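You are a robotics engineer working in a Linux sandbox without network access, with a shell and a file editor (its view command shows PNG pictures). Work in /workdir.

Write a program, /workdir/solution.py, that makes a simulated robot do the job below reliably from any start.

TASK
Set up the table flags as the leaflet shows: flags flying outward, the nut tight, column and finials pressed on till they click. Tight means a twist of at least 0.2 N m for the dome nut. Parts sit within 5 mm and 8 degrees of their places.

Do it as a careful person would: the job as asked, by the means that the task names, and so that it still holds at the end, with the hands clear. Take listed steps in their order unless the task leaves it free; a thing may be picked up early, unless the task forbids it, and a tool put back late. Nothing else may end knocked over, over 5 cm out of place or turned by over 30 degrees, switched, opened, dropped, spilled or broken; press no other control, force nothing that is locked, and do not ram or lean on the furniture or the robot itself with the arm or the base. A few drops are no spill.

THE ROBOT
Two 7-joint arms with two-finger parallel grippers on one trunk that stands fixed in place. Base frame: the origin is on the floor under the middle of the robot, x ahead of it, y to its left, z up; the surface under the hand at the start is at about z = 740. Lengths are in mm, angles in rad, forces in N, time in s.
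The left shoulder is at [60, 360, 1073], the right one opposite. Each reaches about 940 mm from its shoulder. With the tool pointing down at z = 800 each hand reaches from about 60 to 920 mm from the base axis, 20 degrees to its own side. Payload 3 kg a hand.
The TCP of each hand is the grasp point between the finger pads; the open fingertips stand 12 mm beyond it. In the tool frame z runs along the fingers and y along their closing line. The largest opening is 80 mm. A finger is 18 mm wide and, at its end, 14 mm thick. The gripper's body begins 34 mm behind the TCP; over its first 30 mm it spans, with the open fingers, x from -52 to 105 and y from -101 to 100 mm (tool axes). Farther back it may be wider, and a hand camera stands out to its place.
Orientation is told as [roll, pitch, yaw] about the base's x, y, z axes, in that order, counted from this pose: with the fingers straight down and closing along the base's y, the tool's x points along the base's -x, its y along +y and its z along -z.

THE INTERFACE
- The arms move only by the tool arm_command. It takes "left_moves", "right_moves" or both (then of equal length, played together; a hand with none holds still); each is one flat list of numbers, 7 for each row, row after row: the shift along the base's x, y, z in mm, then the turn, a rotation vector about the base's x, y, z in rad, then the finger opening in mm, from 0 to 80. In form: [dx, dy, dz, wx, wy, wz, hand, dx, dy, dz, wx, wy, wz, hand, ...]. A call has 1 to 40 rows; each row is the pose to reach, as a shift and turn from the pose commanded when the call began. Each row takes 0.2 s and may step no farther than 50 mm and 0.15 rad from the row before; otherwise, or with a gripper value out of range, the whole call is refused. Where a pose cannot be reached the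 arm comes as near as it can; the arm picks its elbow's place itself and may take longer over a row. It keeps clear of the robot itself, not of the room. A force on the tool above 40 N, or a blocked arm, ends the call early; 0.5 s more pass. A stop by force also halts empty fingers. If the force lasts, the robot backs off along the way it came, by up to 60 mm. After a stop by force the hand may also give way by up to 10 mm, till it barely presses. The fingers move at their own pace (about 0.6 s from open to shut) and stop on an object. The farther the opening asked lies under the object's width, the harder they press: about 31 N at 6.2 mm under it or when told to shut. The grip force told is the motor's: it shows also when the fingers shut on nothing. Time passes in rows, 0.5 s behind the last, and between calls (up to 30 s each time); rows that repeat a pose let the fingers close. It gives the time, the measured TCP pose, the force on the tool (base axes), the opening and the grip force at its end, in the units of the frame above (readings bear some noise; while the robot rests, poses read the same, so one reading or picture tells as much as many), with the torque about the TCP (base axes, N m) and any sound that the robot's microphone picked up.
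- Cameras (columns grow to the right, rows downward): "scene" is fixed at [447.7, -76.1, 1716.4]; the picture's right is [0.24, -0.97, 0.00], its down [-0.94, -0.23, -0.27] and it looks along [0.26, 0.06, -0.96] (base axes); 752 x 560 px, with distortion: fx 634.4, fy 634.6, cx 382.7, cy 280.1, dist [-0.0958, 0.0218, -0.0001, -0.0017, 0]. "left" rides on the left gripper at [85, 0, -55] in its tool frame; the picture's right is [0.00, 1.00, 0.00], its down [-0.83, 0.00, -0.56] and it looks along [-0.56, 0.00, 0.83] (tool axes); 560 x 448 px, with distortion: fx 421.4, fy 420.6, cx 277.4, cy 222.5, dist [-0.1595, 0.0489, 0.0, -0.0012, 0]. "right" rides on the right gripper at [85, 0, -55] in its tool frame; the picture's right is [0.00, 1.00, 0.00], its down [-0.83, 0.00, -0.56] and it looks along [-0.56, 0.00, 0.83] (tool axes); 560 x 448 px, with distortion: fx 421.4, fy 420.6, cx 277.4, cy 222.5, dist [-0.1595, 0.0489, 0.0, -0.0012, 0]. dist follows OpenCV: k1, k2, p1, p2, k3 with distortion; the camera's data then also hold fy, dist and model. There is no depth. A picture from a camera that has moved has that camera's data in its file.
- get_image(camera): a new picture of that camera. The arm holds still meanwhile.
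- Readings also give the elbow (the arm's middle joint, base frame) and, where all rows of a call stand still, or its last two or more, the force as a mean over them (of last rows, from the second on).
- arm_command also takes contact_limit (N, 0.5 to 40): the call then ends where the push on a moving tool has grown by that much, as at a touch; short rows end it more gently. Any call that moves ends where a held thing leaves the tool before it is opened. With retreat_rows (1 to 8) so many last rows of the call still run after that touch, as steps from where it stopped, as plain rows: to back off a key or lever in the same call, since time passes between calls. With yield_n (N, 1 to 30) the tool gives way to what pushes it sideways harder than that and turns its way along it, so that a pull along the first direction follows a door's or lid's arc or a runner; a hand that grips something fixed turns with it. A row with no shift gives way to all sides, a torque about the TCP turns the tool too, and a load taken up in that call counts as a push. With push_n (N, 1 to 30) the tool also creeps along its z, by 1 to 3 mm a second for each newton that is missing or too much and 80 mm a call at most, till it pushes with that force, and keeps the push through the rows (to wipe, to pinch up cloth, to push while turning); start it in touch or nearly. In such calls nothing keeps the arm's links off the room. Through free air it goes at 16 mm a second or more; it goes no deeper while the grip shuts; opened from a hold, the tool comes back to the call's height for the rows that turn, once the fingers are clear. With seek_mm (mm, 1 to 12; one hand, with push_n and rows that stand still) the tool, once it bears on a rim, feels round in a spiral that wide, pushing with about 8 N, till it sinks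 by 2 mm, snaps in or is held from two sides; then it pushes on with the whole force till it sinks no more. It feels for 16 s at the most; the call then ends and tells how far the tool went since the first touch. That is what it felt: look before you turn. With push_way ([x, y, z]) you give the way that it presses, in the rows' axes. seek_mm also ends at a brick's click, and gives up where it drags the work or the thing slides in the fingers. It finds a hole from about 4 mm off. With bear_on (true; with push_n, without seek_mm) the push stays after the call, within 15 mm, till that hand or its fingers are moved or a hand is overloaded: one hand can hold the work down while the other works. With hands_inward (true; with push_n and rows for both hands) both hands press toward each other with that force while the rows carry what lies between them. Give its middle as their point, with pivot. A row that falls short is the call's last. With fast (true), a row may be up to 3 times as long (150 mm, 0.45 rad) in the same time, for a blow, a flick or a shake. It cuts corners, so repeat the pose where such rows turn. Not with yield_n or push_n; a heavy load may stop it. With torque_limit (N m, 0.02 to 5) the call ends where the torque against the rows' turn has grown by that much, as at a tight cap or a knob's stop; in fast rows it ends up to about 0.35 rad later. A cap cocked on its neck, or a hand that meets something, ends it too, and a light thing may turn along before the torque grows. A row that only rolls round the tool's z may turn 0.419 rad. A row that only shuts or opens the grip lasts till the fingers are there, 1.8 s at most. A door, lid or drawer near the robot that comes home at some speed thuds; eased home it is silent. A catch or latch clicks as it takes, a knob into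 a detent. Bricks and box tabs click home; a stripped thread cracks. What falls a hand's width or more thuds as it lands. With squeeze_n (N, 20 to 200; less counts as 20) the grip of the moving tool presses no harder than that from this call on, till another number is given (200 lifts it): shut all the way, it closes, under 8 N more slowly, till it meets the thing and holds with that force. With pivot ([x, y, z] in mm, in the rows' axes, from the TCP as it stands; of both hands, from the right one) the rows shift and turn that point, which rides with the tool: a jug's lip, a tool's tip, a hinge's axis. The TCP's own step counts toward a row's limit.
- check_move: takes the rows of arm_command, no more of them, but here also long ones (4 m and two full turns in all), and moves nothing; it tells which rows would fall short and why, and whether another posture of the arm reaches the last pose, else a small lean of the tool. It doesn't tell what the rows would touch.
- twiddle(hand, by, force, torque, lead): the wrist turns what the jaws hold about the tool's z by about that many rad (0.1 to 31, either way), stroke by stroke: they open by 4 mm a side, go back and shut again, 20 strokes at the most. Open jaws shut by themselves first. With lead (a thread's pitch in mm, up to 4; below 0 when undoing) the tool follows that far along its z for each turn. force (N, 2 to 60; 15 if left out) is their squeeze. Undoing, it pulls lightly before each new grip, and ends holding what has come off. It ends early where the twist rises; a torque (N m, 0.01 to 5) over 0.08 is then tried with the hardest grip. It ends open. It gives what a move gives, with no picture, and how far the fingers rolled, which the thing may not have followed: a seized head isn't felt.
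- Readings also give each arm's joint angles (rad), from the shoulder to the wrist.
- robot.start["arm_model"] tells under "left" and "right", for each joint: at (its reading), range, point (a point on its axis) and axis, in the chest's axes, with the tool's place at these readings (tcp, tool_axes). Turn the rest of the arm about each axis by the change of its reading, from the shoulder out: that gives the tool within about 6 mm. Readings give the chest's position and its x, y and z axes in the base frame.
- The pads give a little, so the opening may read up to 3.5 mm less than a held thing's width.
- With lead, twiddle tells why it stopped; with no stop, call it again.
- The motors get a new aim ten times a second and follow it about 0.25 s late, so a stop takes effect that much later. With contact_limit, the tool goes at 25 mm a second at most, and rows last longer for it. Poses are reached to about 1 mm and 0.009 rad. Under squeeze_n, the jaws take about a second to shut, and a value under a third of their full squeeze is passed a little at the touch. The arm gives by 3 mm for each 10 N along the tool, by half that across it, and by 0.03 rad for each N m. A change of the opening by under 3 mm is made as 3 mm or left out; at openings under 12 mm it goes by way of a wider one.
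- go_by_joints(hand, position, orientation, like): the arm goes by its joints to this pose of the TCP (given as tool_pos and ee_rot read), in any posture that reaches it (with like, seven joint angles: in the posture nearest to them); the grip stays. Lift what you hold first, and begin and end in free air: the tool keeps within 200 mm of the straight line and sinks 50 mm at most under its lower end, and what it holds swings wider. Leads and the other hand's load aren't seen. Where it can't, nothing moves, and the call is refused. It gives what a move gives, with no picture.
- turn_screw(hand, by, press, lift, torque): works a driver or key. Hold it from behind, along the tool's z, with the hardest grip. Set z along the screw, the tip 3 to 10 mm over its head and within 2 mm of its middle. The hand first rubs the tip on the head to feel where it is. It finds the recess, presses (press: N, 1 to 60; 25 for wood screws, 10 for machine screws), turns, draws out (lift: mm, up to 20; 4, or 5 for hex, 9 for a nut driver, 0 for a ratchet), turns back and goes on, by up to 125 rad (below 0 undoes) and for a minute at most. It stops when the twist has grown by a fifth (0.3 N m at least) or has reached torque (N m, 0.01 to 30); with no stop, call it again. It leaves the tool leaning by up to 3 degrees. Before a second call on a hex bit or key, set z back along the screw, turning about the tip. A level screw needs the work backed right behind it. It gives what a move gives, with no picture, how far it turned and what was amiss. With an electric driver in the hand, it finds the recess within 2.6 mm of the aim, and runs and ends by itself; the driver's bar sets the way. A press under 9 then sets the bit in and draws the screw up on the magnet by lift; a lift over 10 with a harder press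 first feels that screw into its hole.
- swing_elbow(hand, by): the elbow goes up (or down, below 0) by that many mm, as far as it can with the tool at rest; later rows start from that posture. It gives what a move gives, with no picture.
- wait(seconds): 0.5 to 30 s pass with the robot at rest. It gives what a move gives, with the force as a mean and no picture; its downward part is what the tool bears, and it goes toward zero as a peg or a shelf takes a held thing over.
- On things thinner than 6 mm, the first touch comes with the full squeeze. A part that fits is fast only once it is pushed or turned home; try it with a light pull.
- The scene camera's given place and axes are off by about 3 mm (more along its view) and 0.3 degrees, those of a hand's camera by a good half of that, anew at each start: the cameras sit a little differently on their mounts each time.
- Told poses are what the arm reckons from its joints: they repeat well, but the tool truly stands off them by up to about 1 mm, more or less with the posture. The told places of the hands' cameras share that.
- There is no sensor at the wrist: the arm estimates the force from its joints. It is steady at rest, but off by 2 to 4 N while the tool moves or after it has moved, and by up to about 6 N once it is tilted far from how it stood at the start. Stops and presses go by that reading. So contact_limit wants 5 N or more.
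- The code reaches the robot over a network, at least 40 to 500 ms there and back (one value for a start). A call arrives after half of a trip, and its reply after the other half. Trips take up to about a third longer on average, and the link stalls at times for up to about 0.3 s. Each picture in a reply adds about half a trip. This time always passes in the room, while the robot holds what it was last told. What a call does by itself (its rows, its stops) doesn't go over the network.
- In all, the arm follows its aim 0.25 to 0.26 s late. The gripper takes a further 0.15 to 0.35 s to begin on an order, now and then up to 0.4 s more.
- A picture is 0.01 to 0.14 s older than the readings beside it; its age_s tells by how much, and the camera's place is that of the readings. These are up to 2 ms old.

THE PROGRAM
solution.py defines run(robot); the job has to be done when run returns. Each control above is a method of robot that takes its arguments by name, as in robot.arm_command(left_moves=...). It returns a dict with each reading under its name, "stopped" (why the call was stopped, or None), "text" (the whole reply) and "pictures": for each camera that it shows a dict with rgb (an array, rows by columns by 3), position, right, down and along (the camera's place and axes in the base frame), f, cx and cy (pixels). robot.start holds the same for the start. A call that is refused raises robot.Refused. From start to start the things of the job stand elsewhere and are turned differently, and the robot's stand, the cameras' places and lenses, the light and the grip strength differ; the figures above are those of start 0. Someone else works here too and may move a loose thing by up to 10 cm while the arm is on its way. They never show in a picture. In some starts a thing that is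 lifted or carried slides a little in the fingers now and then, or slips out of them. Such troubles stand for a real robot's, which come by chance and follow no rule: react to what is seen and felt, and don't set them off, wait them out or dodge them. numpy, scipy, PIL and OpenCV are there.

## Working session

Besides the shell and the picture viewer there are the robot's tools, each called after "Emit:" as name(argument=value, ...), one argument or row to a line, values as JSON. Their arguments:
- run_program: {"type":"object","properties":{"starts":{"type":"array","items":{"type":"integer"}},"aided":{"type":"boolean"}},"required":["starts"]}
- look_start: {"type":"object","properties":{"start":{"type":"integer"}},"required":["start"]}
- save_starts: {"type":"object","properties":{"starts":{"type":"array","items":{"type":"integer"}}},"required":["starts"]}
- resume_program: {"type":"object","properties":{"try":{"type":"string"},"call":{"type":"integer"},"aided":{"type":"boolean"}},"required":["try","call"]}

Start 0 reads:
time: 0.0
left_tool_pos: [550.6, 181.8, 1015.5]
left_ee_rot: [0.0, 0.0, 0.0]
left_force: [0.0, 0.0, 0.0]
left_moment: [0.0, 0.0, 0.0]
left_width: 80.0
left_gripper_force: 0.1
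left_joint angles: [0.26, -0.012, 0.087, 2.236, 0.002, 0.918, 0.346]
left_elbow: [134.2, 333.0, 1390.0]
right_tool_pos: [548.8, -281.0, 1073.0]
right_ee_rot: [0.0, 0.0, 0.0]
right_force: [0.0, 0.0, 0.0]
right_moment: [0.0, 0.0, 0.0]
right_width: 80.0
right_gripper_force: 0.0
right_joint angles: [0.075, -0.157, 0.082, 2.243, 0.014, 1.054, 0.148]
right_elbow: [91.0, -351.1, 1397.9]
chest position: [0.1, -0.3, 1073.0]
chest axes: [[1.0, -0.0004, 0.0], [0.0004, 1.0, 0.0], [0.0, 0.0, 1.0]]
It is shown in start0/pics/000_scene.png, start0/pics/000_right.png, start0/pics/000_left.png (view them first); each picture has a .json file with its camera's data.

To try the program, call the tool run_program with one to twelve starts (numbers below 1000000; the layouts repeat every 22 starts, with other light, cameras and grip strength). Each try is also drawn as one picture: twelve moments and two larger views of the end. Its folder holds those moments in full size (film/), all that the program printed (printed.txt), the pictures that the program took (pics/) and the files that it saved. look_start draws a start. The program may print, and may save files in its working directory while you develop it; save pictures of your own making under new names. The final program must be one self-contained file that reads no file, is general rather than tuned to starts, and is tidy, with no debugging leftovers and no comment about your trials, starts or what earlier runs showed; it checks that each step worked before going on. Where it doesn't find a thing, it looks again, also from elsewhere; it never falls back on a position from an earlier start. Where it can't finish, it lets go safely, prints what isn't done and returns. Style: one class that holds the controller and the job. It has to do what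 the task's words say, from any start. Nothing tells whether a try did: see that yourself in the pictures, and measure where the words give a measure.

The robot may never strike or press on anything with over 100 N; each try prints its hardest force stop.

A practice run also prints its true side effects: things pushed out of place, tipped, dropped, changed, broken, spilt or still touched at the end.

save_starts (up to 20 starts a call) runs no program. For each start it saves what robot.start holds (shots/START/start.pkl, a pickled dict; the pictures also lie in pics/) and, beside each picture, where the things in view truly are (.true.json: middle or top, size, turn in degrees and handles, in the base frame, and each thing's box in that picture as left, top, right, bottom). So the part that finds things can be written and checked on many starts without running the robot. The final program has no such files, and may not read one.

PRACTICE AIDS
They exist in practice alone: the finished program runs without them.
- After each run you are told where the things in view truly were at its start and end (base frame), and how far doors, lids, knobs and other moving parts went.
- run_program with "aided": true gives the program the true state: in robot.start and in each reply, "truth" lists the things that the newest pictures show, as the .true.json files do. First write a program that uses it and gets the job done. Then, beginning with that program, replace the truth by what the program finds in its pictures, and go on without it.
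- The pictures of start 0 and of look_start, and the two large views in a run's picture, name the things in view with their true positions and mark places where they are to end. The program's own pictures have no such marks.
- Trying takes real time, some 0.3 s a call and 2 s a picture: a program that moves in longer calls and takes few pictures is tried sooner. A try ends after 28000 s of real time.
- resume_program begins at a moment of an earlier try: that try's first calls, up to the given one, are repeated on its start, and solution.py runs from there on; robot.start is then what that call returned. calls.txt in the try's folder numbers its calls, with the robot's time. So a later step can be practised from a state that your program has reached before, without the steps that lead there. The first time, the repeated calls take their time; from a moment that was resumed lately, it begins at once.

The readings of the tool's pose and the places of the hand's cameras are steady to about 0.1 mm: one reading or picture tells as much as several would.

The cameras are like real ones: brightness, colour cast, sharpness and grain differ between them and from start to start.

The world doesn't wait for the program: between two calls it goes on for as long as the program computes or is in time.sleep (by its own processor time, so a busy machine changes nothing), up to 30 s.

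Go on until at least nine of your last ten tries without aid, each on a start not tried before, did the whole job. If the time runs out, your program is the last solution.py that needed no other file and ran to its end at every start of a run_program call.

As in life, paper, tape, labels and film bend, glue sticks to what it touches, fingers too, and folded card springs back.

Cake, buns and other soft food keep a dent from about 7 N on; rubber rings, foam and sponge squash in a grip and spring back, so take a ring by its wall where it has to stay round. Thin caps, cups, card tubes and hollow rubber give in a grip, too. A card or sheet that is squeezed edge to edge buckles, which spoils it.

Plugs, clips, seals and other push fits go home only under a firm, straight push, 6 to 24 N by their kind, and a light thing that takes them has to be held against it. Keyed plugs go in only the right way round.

```bash
cd /workdir; ls -laR . | head -50; cat start0/pics/*.json
```

```text
.:
total 16
drwxr-xr-x  4 agent agent 4096 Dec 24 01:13 .
drwxr-xr-x 22 root  root  4096 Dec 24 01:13 ..
drwxr-xr-x  2 agent agent 4096 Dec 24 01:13 pics
drwxr-xr-x  3 agent agent 4096 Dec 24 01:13 start0

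./pics:
total 8
drwxr-xr-x 2 agent agent 4096 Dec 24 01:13 .
drwxr-xr-x 4 agent agent 4096 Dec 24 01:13 ..

./start0:
total 12
drwxr-xr-x 3 agent agent 4096 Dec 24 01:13 .
drwxr-xr-x 4 agent agent 4096 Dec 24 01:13 ..
drwxr-xr-x 2 agent agent 4096 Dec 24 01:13 pics

./start0/pics:
total 1172
drwxr-xr-x 2 agent agent   4096 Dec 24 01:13 .
drwxr-xr-x 3 agent agent   4096 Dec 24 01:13 ..
-rw-r--r-- 1 agent agent    267 Jan  1  1970 000_left.json
-rw-r--r-- 1 agent agent 364191 Jan  1  1970 000_left.png
-rw-r--r-- 1 agent agent    270 Jan  1  1970 000_right.json
-rw-r--r-- 1 agent agent 279316 Jan  1  1970 000_right.png
-rw-r--r-- 1 agent agent    276 Jan  1  1970 000_scene.json
-rw-r--r-- 1 agent agent 530831 Jan  1  1970 000_scene.png
{"position": [465.3, 182.0, 1070.1], "right": [-0.0002, 1.0, 0.0014], "down": [0.827, -0.0006, 0.5621], "along": [0.5621, 0.0013, -0.827], "f": 421.4, "cx": 277.4, "cy": 222.5, "fy": 420.6, "dist": [-0.1595, 0.0489, 0.0, -0.0012, 0], "model": "radial", "age_s": 0.03}{"position": [462.6, -281.3, 1127.6], "right": [-0.0012, 1.0, 0.0007], "down": [0.8263, 0.0005, 0.5632], "along": [0.5632, 0.0012, -0.8263], "f": 421.4, "cx": 277.4, "cy": 222.5, "fy": 420.6, "dist": [-0.1595, 0.0489, 0.0, -0.0012, 0], "model": "radial", "age_s": 0.033}{"position": [447.7, -76.1, 1716.4], "right": [0.2387, -0.9711, 0.0], "down": [-0.9353, -0.2299, -0.2689], "along": [0.2611, 0.0642, -0.9632], "f": 634.4, "cx": 382.7, "cy": 280.1, "fy": 634.6, "dist": [-0.0958, 0.0218, -0.0001, -0.0017, 0], "model": "radial", "age_s": 0.022}
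```

View /workdir/start0/pics/000_scene.png

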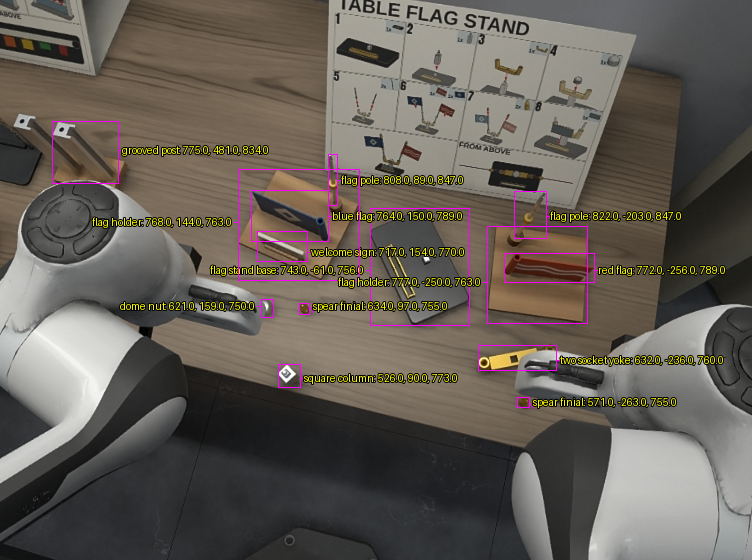

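View /workdir/start0/pics/000_right.png

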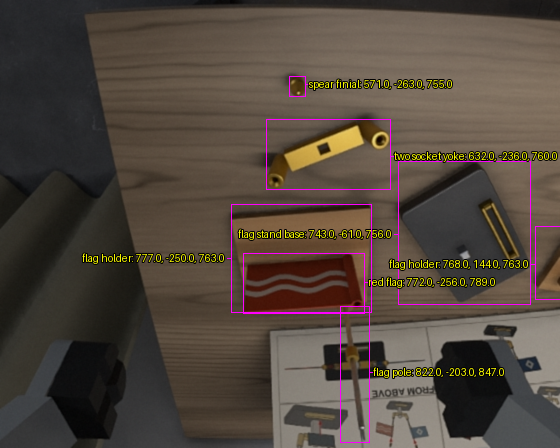

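View /workdir/start0/pics/000_left.png

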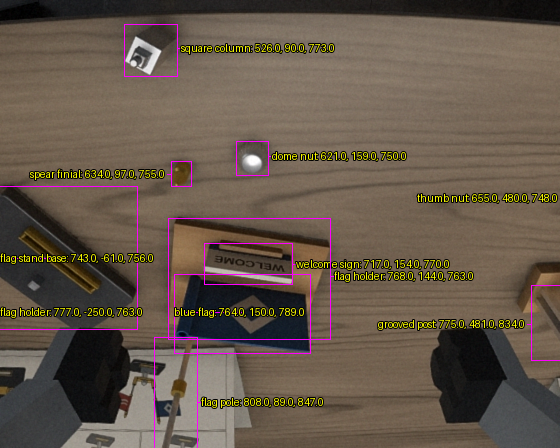

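Emit:
save_starts(
  starts=[0,1,2,3,4,5,6,7,8,9,10],
)

```text
shots/0: start.pkl, pics/000_scene.true.json, pics/000_right.true.json, pics/000_left.true.json
shots/1: start.pkl, pics/000_scene.true.json, pics/000_right.true.json, pics/000_left.true.json
shots/2: start.pkl, pics/000_scene.true.json, pics/000_right.true.json, pics/000_left.true.json
shots/3: start.pkl, pics/000_scene.true.json, pics/000_right.true.json, pics/000_left.true.json
shots/4: start.pkl, pics/000_scene.true.json, pics/000_right.true.json, pics/000_left.true.json
shots/5: start.pkl, pics/000_scene.true.json, pics/000_right.true.json, pics/000_left.true.json
shots/6: start.pkl, pics/000_scene.true.json, pics/000_right.true.json, pics/000_left.true.json
shots/7: start.pkl, pics/000_scene.true.json, pics/000_right.true.json, pics/000_left.true.json
shots/8: start.pkl, pics/000_scene.true.json, pics/000_right.true.json, pics/000_left.true.json
shots/9: start.pkl, pics/000_scene.true.json, pics/000_right.true.json, pics/000_left.true.json
shots/10: start.pkl, pics/000_scene.true.json, pics/000_right.true.json, pics/000_left.true.json
```

```bash
cd /workdir; ls -R shots | head -40; cat shots/0/pics/*scene.true.json; nproc; python3 -V; python3 -c "import cv2,scipy,numpy;print(cv2.__version__,scipy.__version__,numpy.__version__)"; pip list 2>/dev/null
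```

```text
shots:
0
1
10
2
3
4
5
6
7
8
9

shots/0:
pics
start.pkl

shots/0/pics:
000_left.json
000_left.png
000_left.true.json
000_right.json
000_right.png
000_right.true.json
000_scene.json
000_scene.png
000_scene.true.json

shots/1:
pics
start.pkl

shots/1/pics:
000_left.json
000_left.png
000_left.true.json
000_right.json
000_right.png
000_right.true.json
000_scene.json
{"time_s": 0.0, "things": [{"name": "flag stand base", "centre": [743.0, -61.0, 756.0], "size": [170.0, 100.0, 32.0], "yaw": -142.0, "tilt": 0, "foot_top_z": [740.0, 772.0], "box": [370, 208, 469, 325]}, {"name": "two socket yoke", "centre": [632.0, -236.0, 760.0], "size": [120.0, 20.0, 41.0], "yaw": -66.0, "tilt": 0, "foot_top_z": [740.0, 781.0], "box": [478, 345, 556, 370]}, {"name": "flag pole", "centre": [808.0, 89.0, 847.0], "size": [13.0, 13.0, 190.0], "yaw": -101.0, "tilt": 2, "foot_top_z": [752.0, 942.0], "box": [328, 154, 337, 205]}, {"name": "blue flag", "centre": [764.0, 150.0, 789.0], "size": [122.0, 12.0, 75.0], "yaw": 79.0, "tilt": 0, "foot_top_z": [752.0, 827.0], "box": [251, 190, 328, 241]}, {"name": "flag pole", "centre": [822.0, -203.0, 847.0], "size": [13.0, 13.0, 190.0], "yaw": -85.0, "tilt": 2, "foot_top_z": [752.0, 942.0], "box": [514, 191, 546, 238]}, {"name": "red flag", "centre": [772.0, -256.0, 789.0], "size": [122.0, 12.0, 75.0], "yaw": -85.0, "tilt": 0, "foot_top_z": [752.0, 827.0], "box": [504, 253, 594, 282]}, {"name": "welcome sign", "centre": [717.0, 154.0, 770.0], "size": [80.0, 6.0, 36.0], "yaw": -101.0, "tilt": 0, "foot_top_z": [752.0, 788.0], "box": [257, 231, 307, 261]}, {"name": "square column", "centre": [526.0, 90.0, 773.0], "size": [20.0, 20.0, 66.0], "yaw": 148.0, "tilt": 0, "foot_top_z": [740.0, 806.0], "box": [278, 364, 300, 387]}, {"name": "dome nut", "centre":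 [621.0, 159.0, 750.0], "size": [26.0, 26.0, 20.0], "yaw": 22.0, "tilt": 0, "foot_top_z": [740.0, 760.0], "box": [261, 299, 273, 317]}, {"name": "spear finial", "centre": [634.0, 97.0, 755.0], "size": [14.0, 14.0, 31.0], "yaw": -100.0, "tilt": 0, "foot_top_z": [740.0, 771.0], "box": [299, 303, 309, 314]}, {"name": "spear finial", "centre": [571.0, -263.0, 755.0], "size": [14.0, 14.0, 31.0], "yaw": 167.0, "tilt": 0, "foot_top_z": [740.0, 771.0], "box": [517, 397, 529, 407]}, {"name": "flag holder", "centre": [768.0, 144.0, 763.0], "size": [150.0, 140.0, 47.0], "yaw": -101.0, "tilt": 0, "foot_top_z": [740.0, 787.0], "box": [238, 169, 359, 280]}, {"name": "flag holder", "centre": [777.0, -250.0, 763.0], "size": [150.0, 140.0, 47.0], "yaw": -85.0, "tilt": 0, "foot_top_z": [740.0, 787.0], "box": [487, 226, 587, 323]}, {"name": "thumb nut", "centre": [655.0, 480.0, 748.0], "size": [28.0, 28.0, 16.0], "yaw": 180.0, "tilt": 0, "foot_top_z": [740.0, 756.0]}, {"name": "grooved post", "centre": [775.0, 481.0, 834.0], "size": [28.0, 22.0, 153.0], "yaw": -90.0, "tilt": 0, "foot_top_z": [758.0, 911.0], "box": [52, 121, 118, 183]}]}2
Python 3.13.15
4.12.0 1.16.1 2.3.5
```

Emit:
save_starts(
  starts=[11,12,13,14,15,16,17,18,19,20,21],
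)

```text
shots/11: start.pkl, pics/000_scene.true.json, pics/000_right.true.json, pics/000_left.true.json
shots/12: start.pkl, pics/000_scene.true.json, pics/000_right.true.json, pics/000_left.true.json
shots/13: start.pkl, pics/000_scene.true.json, pics/000_right.true.json, pics/000_left.true.json
shots/14: start.pkl, pics/000_scene.true.json, pics/000_right.true.json, pics/000_left.true.json
shots/15: start.pkl, pics/000_scene.true.json, pics/000_right.true.json, pics/000_left.true.json
shots/16: start.pkl, pics/000_scene.true.json, pics/000_right.true.json, pics/000_left.true.json
shots/17: start.pkl, pics/000_scene.true.json, pics/000_right.true.json, pics/000_left.true.json
shots/18: start.pkl, pics/000_scene.true.json, pics/000_right.true.json, pics/000_left.true.json
shots/19: start.pkl, pics/000_scene.true.json, pics/000_right.true.json, pics/000_left.true.json
shots/20: start.pkl, pics/000_scene.true.json, pics/000_right.true.json, pics/000_left.true.json
shots/21: start.pkl, pics/000_scene.true.json, pics/000_right.true.json, pics/000_left.true.json
```

```bash
cd /workdir; mkdir -p v; python3 -c "
import cv2,pickle,numpy as np
im=cv2.imread('shots/0/pics/000_scene.png')
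cv2.imwrite('v/a.png',cv2.resize(im[0:220,320:645],None,fx=4.5,fy=4.5,interpolation=cv2.INTER_CUBIC))
s=pickle.load(open('shots/0/start.pkl','rb'))
for k,v in s.items():
    if k!='pictures': print(k,repr(v))
print({k:(v if k!='rgb' else v.shape) for k,v in s['pictures']['left'].items()})
ims=[cv2.imread(f'shots/{i}/pics/000_scene.png') for i in range(1,7)]
cv2.imwrite('v/b.png',np.vstack([np.hstack(ims[i:i+2]) for i in (0,2,4)]))
"
```

```text
stopped None
text 'time: 0.0\nleft_tool_pos: [550.6, 181.8, 1015.5]\nleft_ee_rot: [0.0, 0.0, 0.0]\nleft_force: [0.0, 0.0, 0.0]\nleft_moment: [0.0, 0.0, 0.0]\nleft_width: 80.0\nleft_gripper_force: 0.1\nleft_joint angles: [0.26, -0.012, 0.087, 2.236, 0.002, 0.918, 0.346]\nleft_elbow: [134.2, 333.0, 1390.0]\nright_tool_pos: [548.8, -281.0, 1073.0]\nright_ee_rot: [0.0, 0.0, 0.0]\nright_force: [0.0, 0.0, 0.0]\nright_moment: [0.0, 0.0, 0.0]\nright_width: 80.0\nright_gripper_force: 0.0\nright_joint angles: [0.075, -0.157, 0.082, 2.243, 0.014, 1.054, 0.148]\nright_elbow: [91.0, -351.1, 1397.9]\nchest position: [0.1, -0.3, 1073.0]\nchest axes: [[1.0, -0.0004, 0.0], [0.0004, 1.0, 0.0], [0.0, 0.0, 1.0]]'
time 0.0
left_tool_pos [550.6, 181.8, 1015.5]
left_ee_rot [0.0, 0.0, 0.0]
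left_force [0.0, 0.0, 0.0]
left_moment [0.0, 0.0, 0.0]
left_width 80.0
left_gripper_force 0.1
left_joint angles [0.26, -0.012, 0.087, 2.236, 0.002, 0.918, 0.346]
left_elbow [134.2, 333.0, 1390.0]
right_tool_pos [548.8, -281.0, 1073.0]
right_ee_rot [0.0, 0.0, 0.0]
right_force [0.0, 0.0, 0.0]
right_moment [0.0, 0.0, 0.0]
right_width 80.0
right_gripper_force 0.0
right_joint angles [0.075, -0.157, 0.082, 2.243, 0.014, 1.054, 0.148]
right_elbow [91.0, -351.1, 1397.9]
chest position [0.1, -0.3, 1073.0]
chest axes [[1.0, -0.0004, 0.0], [0.0004, 1.0, 0.0], [0.0, 0.0, 1.0]]
arm_model {'left': {'at': [0.26005, -0.01187, 0.08744, 2.23524, 0.0014, 0.91839, 0.34627], 'range': [[-2.86234, 2.86234], [-1.72788, 1.72788], [-2.86234, 2.86234], [0.10472, 3.03687], [-2.86234, 2.86234], [-0.57596, 3.12414], [-3.64774, 2.07694]], 'point': [[60.0, 360.0, 0.0], [60.0, 360.0, 0.0], [56.4, 361.0, 316.0], [134.0, 332.9, 316.9], [468.0, 212.1, 149.3], [468.0, 212.1, 149.3], [550.7, 182.2, 42.2]], 'axis': [[0.0, 0.0, -1.0], [0.2571, 0.9664, 0.0], [0.0114, -0.003, -0.9999], [0.3406, 0.9402, 0.001], [-0.7471, 0.27, 0.6074], [0.3398, 0.9405, 0.0], [0.0003, -0.0001, 1.0]], 'slides': [False, False, False, False, False, False, False], 'tcp': [550.6, 182.2, -57.8], 'tool_axes': [[-1.0, 0.0004, 0.0003], [0.0004, 1.0, 0.0001], [-0.0003, 0.0001, -1.0]]}, 'right': {'at': [0.0747, -0.15621, 0.08255, 2.24327, 0.01449, 1.05331, 0.14853], 'range': [[-2.86234, 2.86234], [-1.72788, 1.72788], [-2.86234, 2.86234], [0.10472, 3.03687], [-2.86234, 2.86234], [-0.57596, 3.12414], [-3.64774, 2.07694]], 'point': [[60.0, -360.0, 0.0], [60.0, -360.0, 0.0], [11.0, -363.7, 312.1], [91.4, -350.8, 324.9], [461.7, -294.0, 207.0], [461.7, -294.0, 207.0], [548.8, -280.9, 100.0]], 'axis': [[0.0, 0.0, 1.0], [-0.0747, 0.9972, 0.0], [-0.1552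, -0.0116, 0.9878], [-0.1557, 0.9877, -0.0128], [0.8598, 0.1291, -0.494], [-0.1486, 0.9889, -0.0002], [0.0008, -0.0001, -1.0]], 'slides': [False, False, False, False, False, False, False], 'tcp': [548.9, -280.9, 0.0], 'tool_axes': [[-1.0, -0.0006, -0.0008], [-0.0006, 1.0, -0.0001], [0.0008, -0.0001, -1.0]]}}
{'position': array([ 465.3,  182. , 1070.1]), 'right': array([-2.0e-04,  1.0e+00,  1.4e-03]), 'down': array([ 8.270e-01, -6.000e-04,  5.621e-01]), 'along': array([ 0.5621,  0.0013, -0.827 ]), 'f': 421.4, 'cx': 277.4, 'cy': 222.5, 'fy': 420.6, 'dist': array([-0.1595,  0.0489,  0.    , -0.0012,  0.    ]), 'model': 'radial', 'age_s': 0.03, 'rgb': (448, 560, 3)}
```

View /workdir/v/a.png

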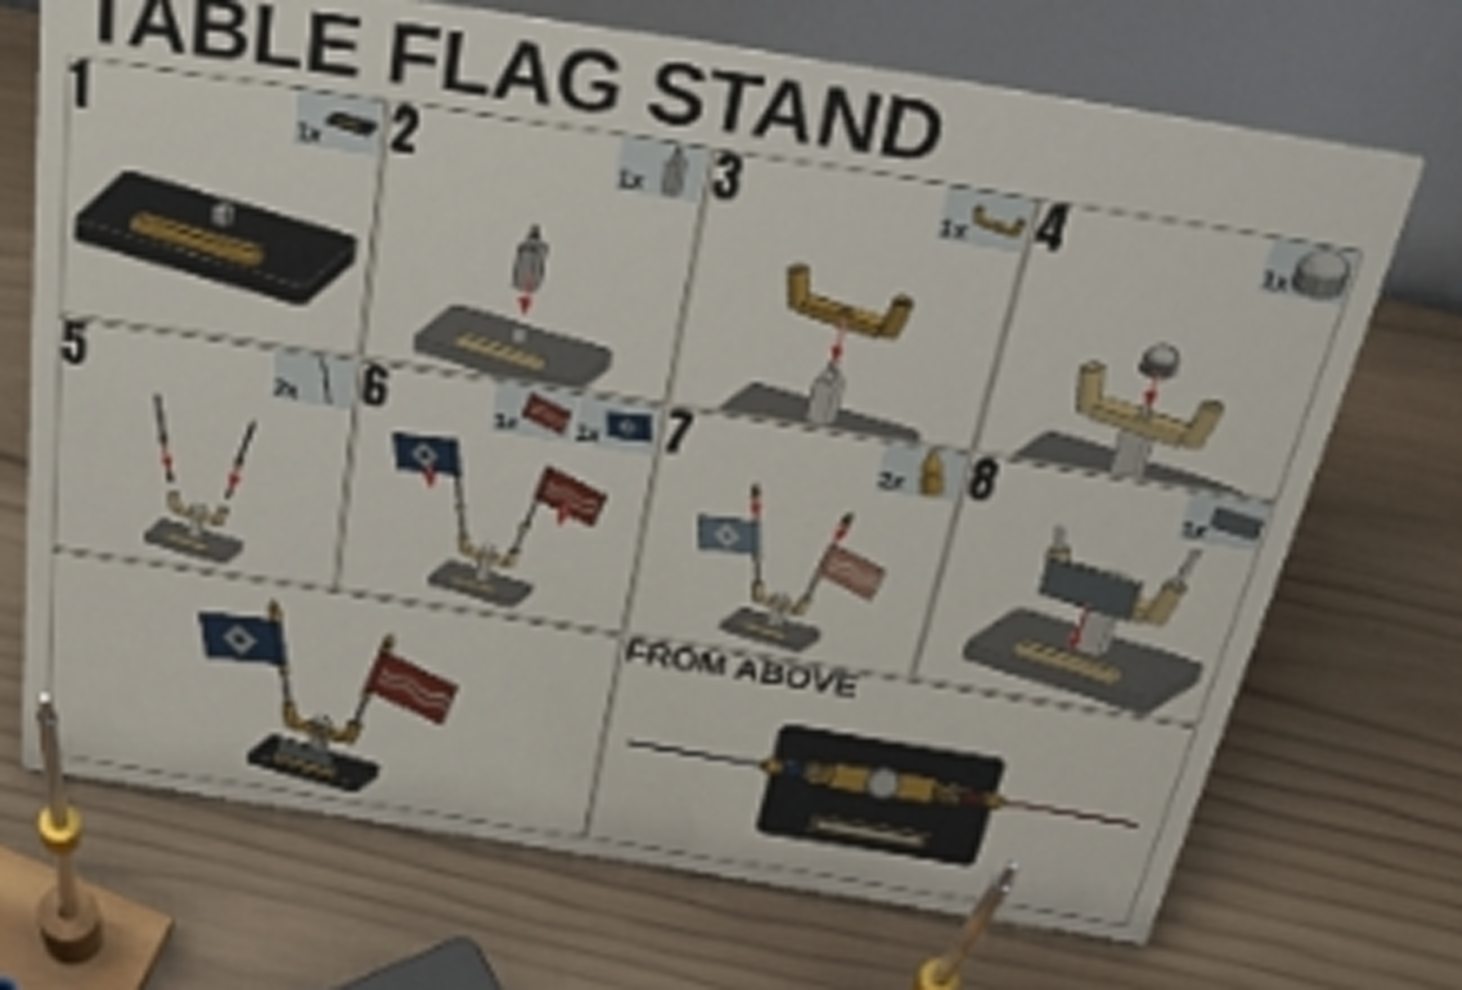

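View /workdir/v/b.png

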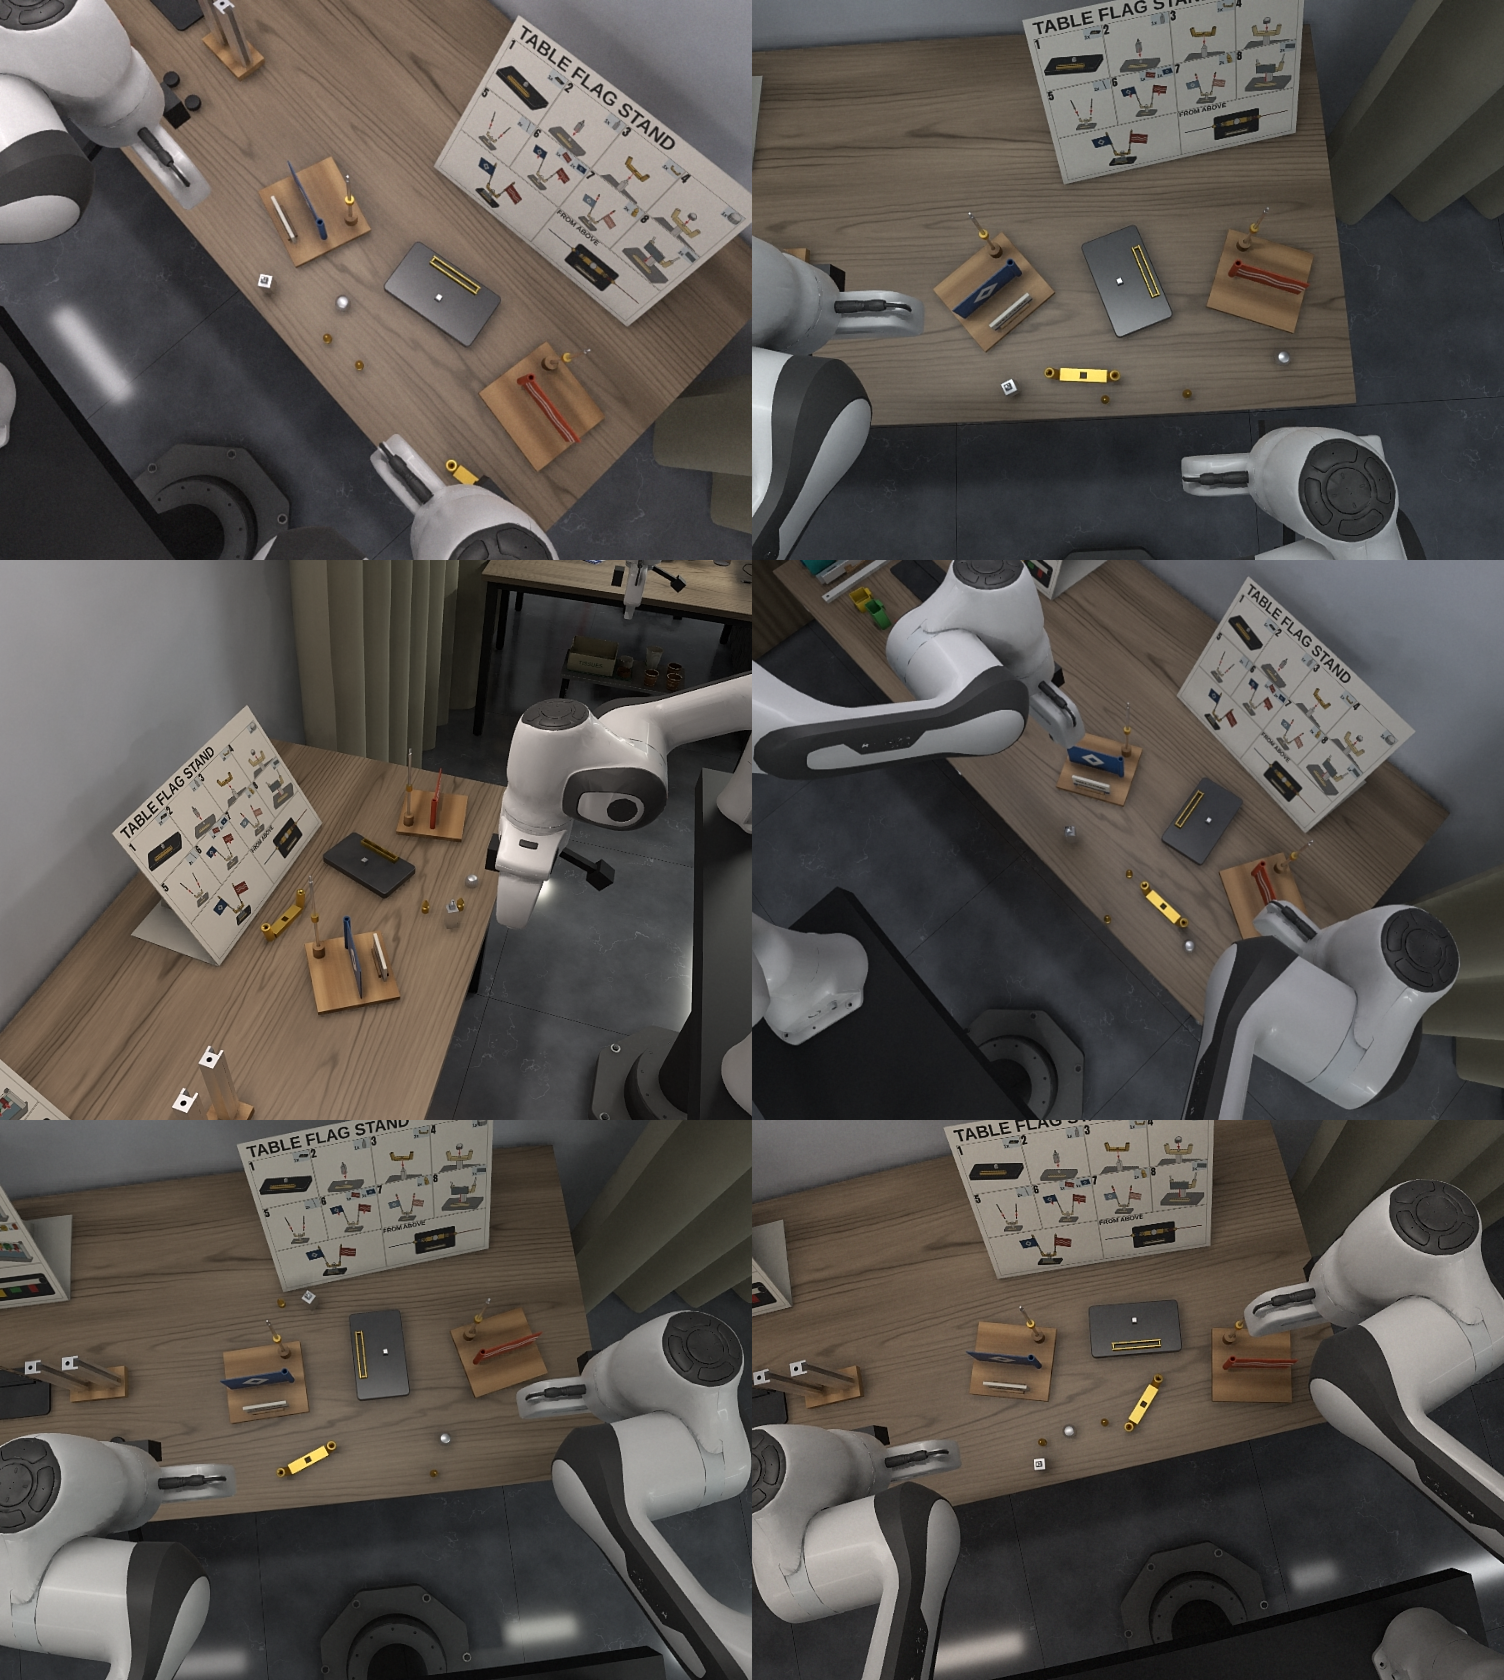

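```bash
cd /workdir; cat > tab.py <<'E'
import json,pickle,numpy as np
def truth(i):
    out=[]
    for c in ('scene','left','right'):
        for t in json.load(open(f'shots/{i}/pics/000_{c}.true.json'))['things']:
            if not any(o['name']==t['name'] and o.get('centre')==t.get('centre') for o in out): out.append(t)
    return out
if __name__=='__main__':
  ab={'flag stand base':'B','two socket yoke':'Y','flag pole':'P','blue flag':'bl','red flag':'rd','welcome sign':'S','square column':'C','dome nut':'N','spear finial':'F','flag holder':'H'}
  for i in range(22):
    s=pickle.load(open(f'shots/{i}/start.pkl','rb'))
    T=truth(i)
    print(i,'L',s['left_tool_pos'],'R',s['right_tool_pos'],'ch',s['chest position'],'cam',s['pictures']['scene']['position'],'z',T[0]['foot_top_z'][0])
    print('   ',' '.join(f"{ab[t['name']]}({t['centre'][0]:.0f},{t['centre'][1]:.0f},{t['yaw']:.0f})" for t in sorted(T,key=lambda t:ab.get(t['name'],'')) if t['name'] in ab))
    print('   ',set(t['name'] for t in T if t['name'] not in ab), set((t['name'],tuple(t['size'])) for t in T if t['name'] in ab)-set((t['name'],tuple(t['size'])) for t in truth(0)))
E
python3 tab.py
```

```text
0 L [550.6, 181.8, 1015.5] R [548.8, -281.0, 1073.0] ch [0.1, -0.3, 1073.0] cam [ 447.7  -76.1 1716.4] z 740.0
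    B(743,-61,-142) C(526,90,148) F(634,97,-100) F(571,-263,167) H(768,144,-101) H(777,-250,-85) N(621,159,22) P(808,89,-101) P(822,-203,-85) S(717,154,-101) Y(632,-236,-66) bl(764,150,79) rd(772,-256,-85)
    {'grooved post', 'thumb nut'} set()
1 L [543.4, 285.3, 1080.9] R [520.7, -226.8, 1087.8] ch [0.3, 0.0, 1073.0] cam [ 531.5 -116.2 1741. ] z 740.0
    B(746,-20,102) C(545,179,-52) F(560,49,-106) F(569,-17,-89) H(684,229,-105) H(741,-256,-96) N(616,77,-18) P(720,171,-105) P(794,-219,-96) S(634,242,-105) Y(580,-274,100) bl(680,235,75) rd(735,-261,-96)
    {'grooved post', 'thumb nut'} set()
2 L [654.8, 223.1, 1110.3] R [485.5, -234.9, 1054.7] ch [0.1, 0.0, 1073.0] cam [ 539.   -87.1 1811.7] z 740.0
    B(774,-84,19) C(606,106,114) F(581,-41,-129) F(584,-173,-164) H(768,137,-51) H(765,-307,-110) N(635,-332,-26) P(836,132,-51) P(826,-284,-110) S(727,104,-51) Y(622,-8,-95) bl(761,138,129) rd(759,-310,-110)
    {'grooved post', 'thumb nut'} set()
3 L [493.5, 384.8, 1042.1] R [421.5, -573.0, 1084.3] ch [0.0, 0.0, 1073.0] cam [ 460.4 1046.7 1710.9] z 740.0
    B(818,112,-21) C(621,205,-58) F(675,188,-56) F(614,161,-168) H(755,372,-57) N(610,88,108) P(822,359,-57) P(782,-36,-81) S(711,344,-57) Y(913,305,-103) bl(748,374,123) rd(736,-91,-81)
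    set() set()
4 L [626.2, 310.3, 1065.7] R [631.6, -224.7, 1052.8] ch [-0.0, 0.2, 1073.1] cam [ 440.9  -91.7 1739.1] z 740.0
    B(796,68,-169) C(580,231,140) F(609,93,85) F(515,58,119) H(727,305,-61) H(768,-128,-118) N(591,-89,91) P(793,287,-61) P(831,-113,-118) S(682,280,-61) Y(610,-1,92) bl(721,307,119) rd(761,-130,-118)
    {'grooved post'} set()
5 L [546.6, 256.1, 1089.5] R [604.8, -288.8, 1050.2] ch [-0.2, 0.1, 1072.9] cam [ 518.5  -11.2 1759.7] z 740.0
    B(776,-31,-180) C(893,91,139) F(899,149,69) F(541,-108,7) H(759,-261,-77) H(746,190,-87) N(603,-136,81) P(798,145,-87) P(797,-208,-77) S(694,187,-87) Y(590,121,112) bl(741,194,93) rd(755,-267,-77)
    {'grooved post', 'thumb nut'} set()
6 L [567.1, 389.3, 1032.5] R [638.3, -183.8, 1077.6] ch [0.1, 0.1, 1073.1] cam [ 506.2   83.5 1728.1] z 740.0
    B(756,25,-98) C(545,246,83) F(596,119,41) F(585,239,-171) H(641,-175,-104) H(747,263,-108) N(594,186,-64) P(779,203,-108) P(699,-145,-104) S(698,279,-108) Y(613,41,-44) bl(744,269,72) rd(635,-178,-104)
    {'grooved post', 'thumb nut'} set()
7 L [609.1, 301.1, 1041.8] R [582.0, -209.0, 1042.0] ch [0.2, 0.0, 1073.1] cam [ 451.7   18.9 1727. ] z 740.0
    B(727,16,-90) C(669,379,56) F(584,151,6) F(634,-254,-140) H(725,262,-97) H(788,-199,-73) N(825,45,99) P(769,209,-97) P(823,-144,-73) S(674,268,-97) Y(587,58,-30) bl(721,267,83) rd(785,-205,-73)
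    {'grooved post', 'thumb nut'} set()
8 L [521.7, 276.5, 1092.4] R [468.5, -227.2, 1047.7] ch [0.0, -0.0, 1072.9] cam [ 428.7   56.9 1779.1] z 740.0
    B(739,-9,163) C(826,105,125) F(570,121,75) F(644,-118,49) H(693,-247,-52) H(762,224,-102) N(540,7,148) P(801,168,-102) P(706,-183,-52) S(711,235,-102) Y(599,182,-13) bl(758,230,78) rd(692,-254,-52)
    {'grooved post', 'thumb nut'} set()
9 L [637.8, 195.9, 1047.3] R [464.5, -242.1, 1083.4] ch [-0.1, 0.0, 1073.0] cam [ 562.9  -77.5 1761.6] z 740.0
    B(815,-4,-172) C(614,-119,-94) F(639,51,141) F(646,-234,-101) H(753,198,-84) N(599,-59,8) P(806,156,-84) P(796,-177,-65) S(701,193,-84) Y(676,-46,96) bl(747,202,96) rd(767,-243,-65)
    {'grooved post'} set()
10 L [524.3, 411.4, 1061.0] R [567.7, -172.6, 1098.3] ch [-0.0, -0.0, 1073.1] cam [ 547.5  218.6 1759.3] z 740.0
    B(783,95,-55) C(608,345,-141) F(559,34,-23) F(625,64,85) H(735,-126,-65) H(762,305,-110) N(637,155,128) P(792,244,-110) P(761,-66,-65) S(714,323,-110) Y(578,-57,-94) bl(759,311,70) rd(732,-132,-65)
    {'grooved post', 'thumb nut'} set()
11 L [529.4, 269.4, 1009.5] R [492.2, -159.0, 1090.6] ch [0.3, -0.1, 1073.0] cam [ 579.8  774.4 1345.3] z 740.0
    B(738,18,-90) C(555,199,-69) F(576,-78,176) F(823,86,102) H(677,268,-77) H(765,-170,-90) N(646,94,-90) P(736,233,-77) P(814,-127,-90) S(627,257,-77) Y(575,101,92) bl(671,272,103) rd(760,-174,-90)
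    {'grooved post'} set()
12 L [480.2, 223.9, 1024.0] R [539.5, -209.4, 1058.6] ch [-0.2, -0.2, 1073.1] cam [ 459.   -69.5 1713.4] z 740.0
    B(767,-35,30) C(615,111,-152) F(643,15,178) F(655,-186,15) H(767,-282,-73) H(761,183,-99) N(833,-155,101) P(802,128,-99) P(802,-226,-73) S(710,192,-99) Y(592,-105,160) bl(757,189,81) rd(764,-288,-73)
    {'grooved post', 'thumb nut'} set()
13 L [504.2, 298.0, 1017.8] R [559.9, -238.8, 1048.0] ch [-0.0, -0.2, 1073.1] cam [ 565.2  132.7 1741.2] z 740.0
    B(746,42,112) C(604,333,-26) F(639,239,-85) F(618,-274,-174) H(753,271,-100) H(767,-167,-90) N(862,135,-55) P(794,216,-100) P(816,-124,-90) S(702,279,-100) Y(566,126,-66) bl(749,276,80) rd(762,-171,-90)
    {'grooved post', 'thumb nut'} set()
14 L [534.3, 183.6, 1079.9] R [570.8, -242.2, 1054.8] ch [-0.1, -0.1, 1072.9] cam [ 455.3  170.3 1736.5] z 740.0
    B(738,-10,-90) C(884,10,-92) F(666,90,-90) F(819,23,-14) H(742,-234,-94) H(783,217,-111) N(596,-274,-102) P(812,155,-111) P(794,-195,-94) S(734,236,-111) Y(589,23,-80) bl(780,224,69) rd(736,-238,-94)
    set() set()
15 L [503.7, 133.0, 1051.5] R [568.5, -342.6, 1082.9] ch [0.1, -0.1, 1073.2] cam [ 237.1 -114.  2042.7] z 740.0
    B(741,-51,-97) C(800,-180,-15) F(568,-108,67) F(591,-28,4) H(649,-289,-81) H(700,183,-62) N(598,-175,-85) P(765,164,-62) P(691,-239,-81) S(654,159,-62) Y(555,164,85) bl(693,185,118) rd(644,-295,-81)
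    set() set()
16 L [550.9, 218.9, 1108.9] R [579.7, -203.7, 1018.8] ch [0.1, 0.0, 1072.8] cam [ 477.2  167.2 1836.2] z 740.0
    B(765,42,-26) C(546,110,75) F(742,387,-32) F(863,-143,-46) H(729,-167,-85) H(770,259,-72) N(559,-270,-89) P(832,230,-72) P(774,-120,-85) S(721,243,-72) Y(601,162,103) bl(764,262,108) rd(724,-172,-85)
    set() set()
17 L [507.6, 187.2, 1061.2] R [474.8, -288.5, 1072.2] ch [0.2, -0.1, 1072.9] cam [ 488.    13.6 1792.1] z 740.0
    B(735,-72,166) C(762,46,-151) F(841,32,28) F(578,-178,46) H(754,166,-75) H(776,-301,-108) N(555,-272,-9) P(814,133,-75) P(836,-276,-108) S(704,152,-75) Y(551,94,-65) bl(748,169,105) rd(770,-304,-108)
    set() set()
18 L [488.3, 240.2, 1013.0] R [554.3, -191.0, 1099.5] ch [-0.0, 0.1, 1072.9] cam [ 4.1520e+02 -9.0000e-01  1.7658e+03] z 740.0
    B(730,26,-99) C(597,-241,-116) F(885,31,134) F(640,73,-20) H(746,238,-76) H(719,-184,-83) N(583,88,-145) P(806,204,-76) P(763,-136,-83) S(696,225,-76) Y(592,186,122) bl(740,241,104) rd(715,-189,-83)
    set() set()
19 L [533.8, 217.6, 1068.5] R [608.2, -261.0, 1113.3] ch [0.2, 0.1, 1072.9] cam [ 441.5  -60.5 1725.7] z 740.0
    B(776,-6,132) C(561,277,-103) F(631,209,112) F(599,4,-126) H(745,210,-107) H(738,-232,-104) N(577,94,109) P(778,150,-107) P(797,-203,-104) S(696,225,-107) Y(576,-118,-156) bl(742,216,73) rd(732,-235,-104)
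    set() set()
20 L [494.5, 235.3, 1044.0] R [519.8, -273.9, 1060.6] ch [-0.1, -0.2, 1073.0] cam [ 451.1   46.5 1786.5] z 740.0
    B(723,-62,141) C(591,-277,68) F(897,-60,12) F(553,24,53) H(716,183,-97) H(823,-269,-71) N(545,-214,106) P(759,130,-97) P(856,-212,-71) S(664,189,-97) Y(560,122,-142) bl(712,188,83) rd(820,-275,-71)
    {'grooved post', 'thumb nut'} set()
21 L [492.4, 208.2, 1066.1] R [573.4, -145.5, 1091.8] ch [-0.1, -0.0, 1073.1] cam [ 537.6  191.2 1771.1] z 740.0
    B(706,55,-91) C(544,-29,99) F(535,98,161) F(530,-104,26) H(641,-183,-99) H(655,273,-117) N(852,20,118) P(678,209,-117) P(697,-149,-99) S(609,297,-117) Y(833,133,-60) bl(653,280,63) rd(636,-187,-99)
    set() set()
```

Emit:
look_start(
  start=3,
)

```text
time: 0.0
left_tool_pos: [493.5, 384.8, 1042.1]
left_ee_rot: [0.0, 0.0, 0.0]
left_force: [0.0, 0.0, 0.0]
left_moment: [0.0, 0.0, 0.0]
left_width: 80.0
left_gripper_force: 0.0
left_joint angles: [-0.065, -0.307, 0.007, 2.482, 0.003, 0.967, -0.059]
left_elbow: [43.1, 357.9, 1399.1]
right_tool_pos: [421.5, -573.0, 1084.3]
right_ee_rot: [-0.002, 0.0, 0.002]
right_force: [0.0, 0.0, 0.0]
right_moment: [0.0, 0.0, 0.0]
right_width: 80.0
right_gripper_force: 0.0
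right_joint angles: [-0.531, -0.4, -0.002, 2.452, -0.002, 1.087, -0.532]
right_elbow: [18.8, -336.2, 1396.0]
chest position: [0.0, 0.0, 1073.0]
chest axes: [[1.0, 0.0, 0.0], [0.0, 1.0, 0.0], [0.0, 0.0, 1.0]]
pictures: runs/003_start3/pics/000_scene.png, runs/003_start3/pics/000_right.png, runs/003_start3/pics/000_left.png
```

View /workdir/runs/003_start3/pics/000_scene.png

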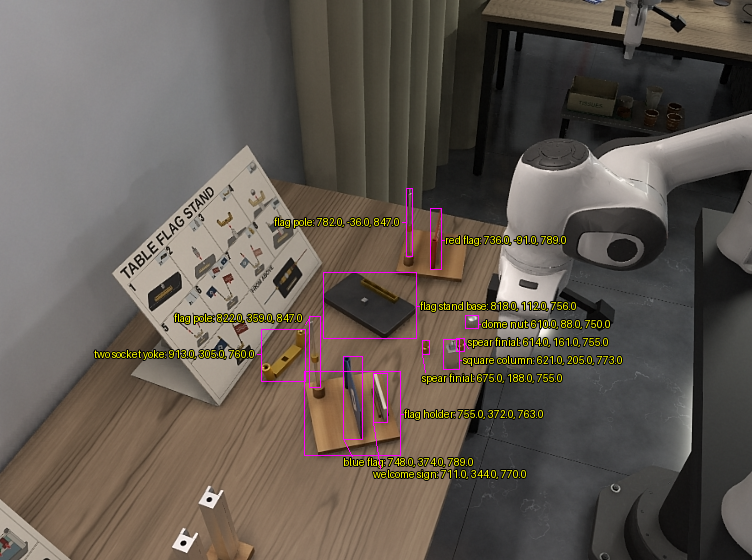

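```bash
cd /workdir; python3 -c "
import cv2,numpy as np
ims=[cv2.resize(cv2.imread(f'shots/{i}/pics/000_scene.png'),None,fx=.66,fy=.66,interpolation=cv2.INTER_AREA) for i in range(6,22)]
cv2.imwrite('v/b.png',np.vstack([np.hstack(ims[i:i+4]) for i in (0,4,8,12)]))
"
```

```text
(no output)
```

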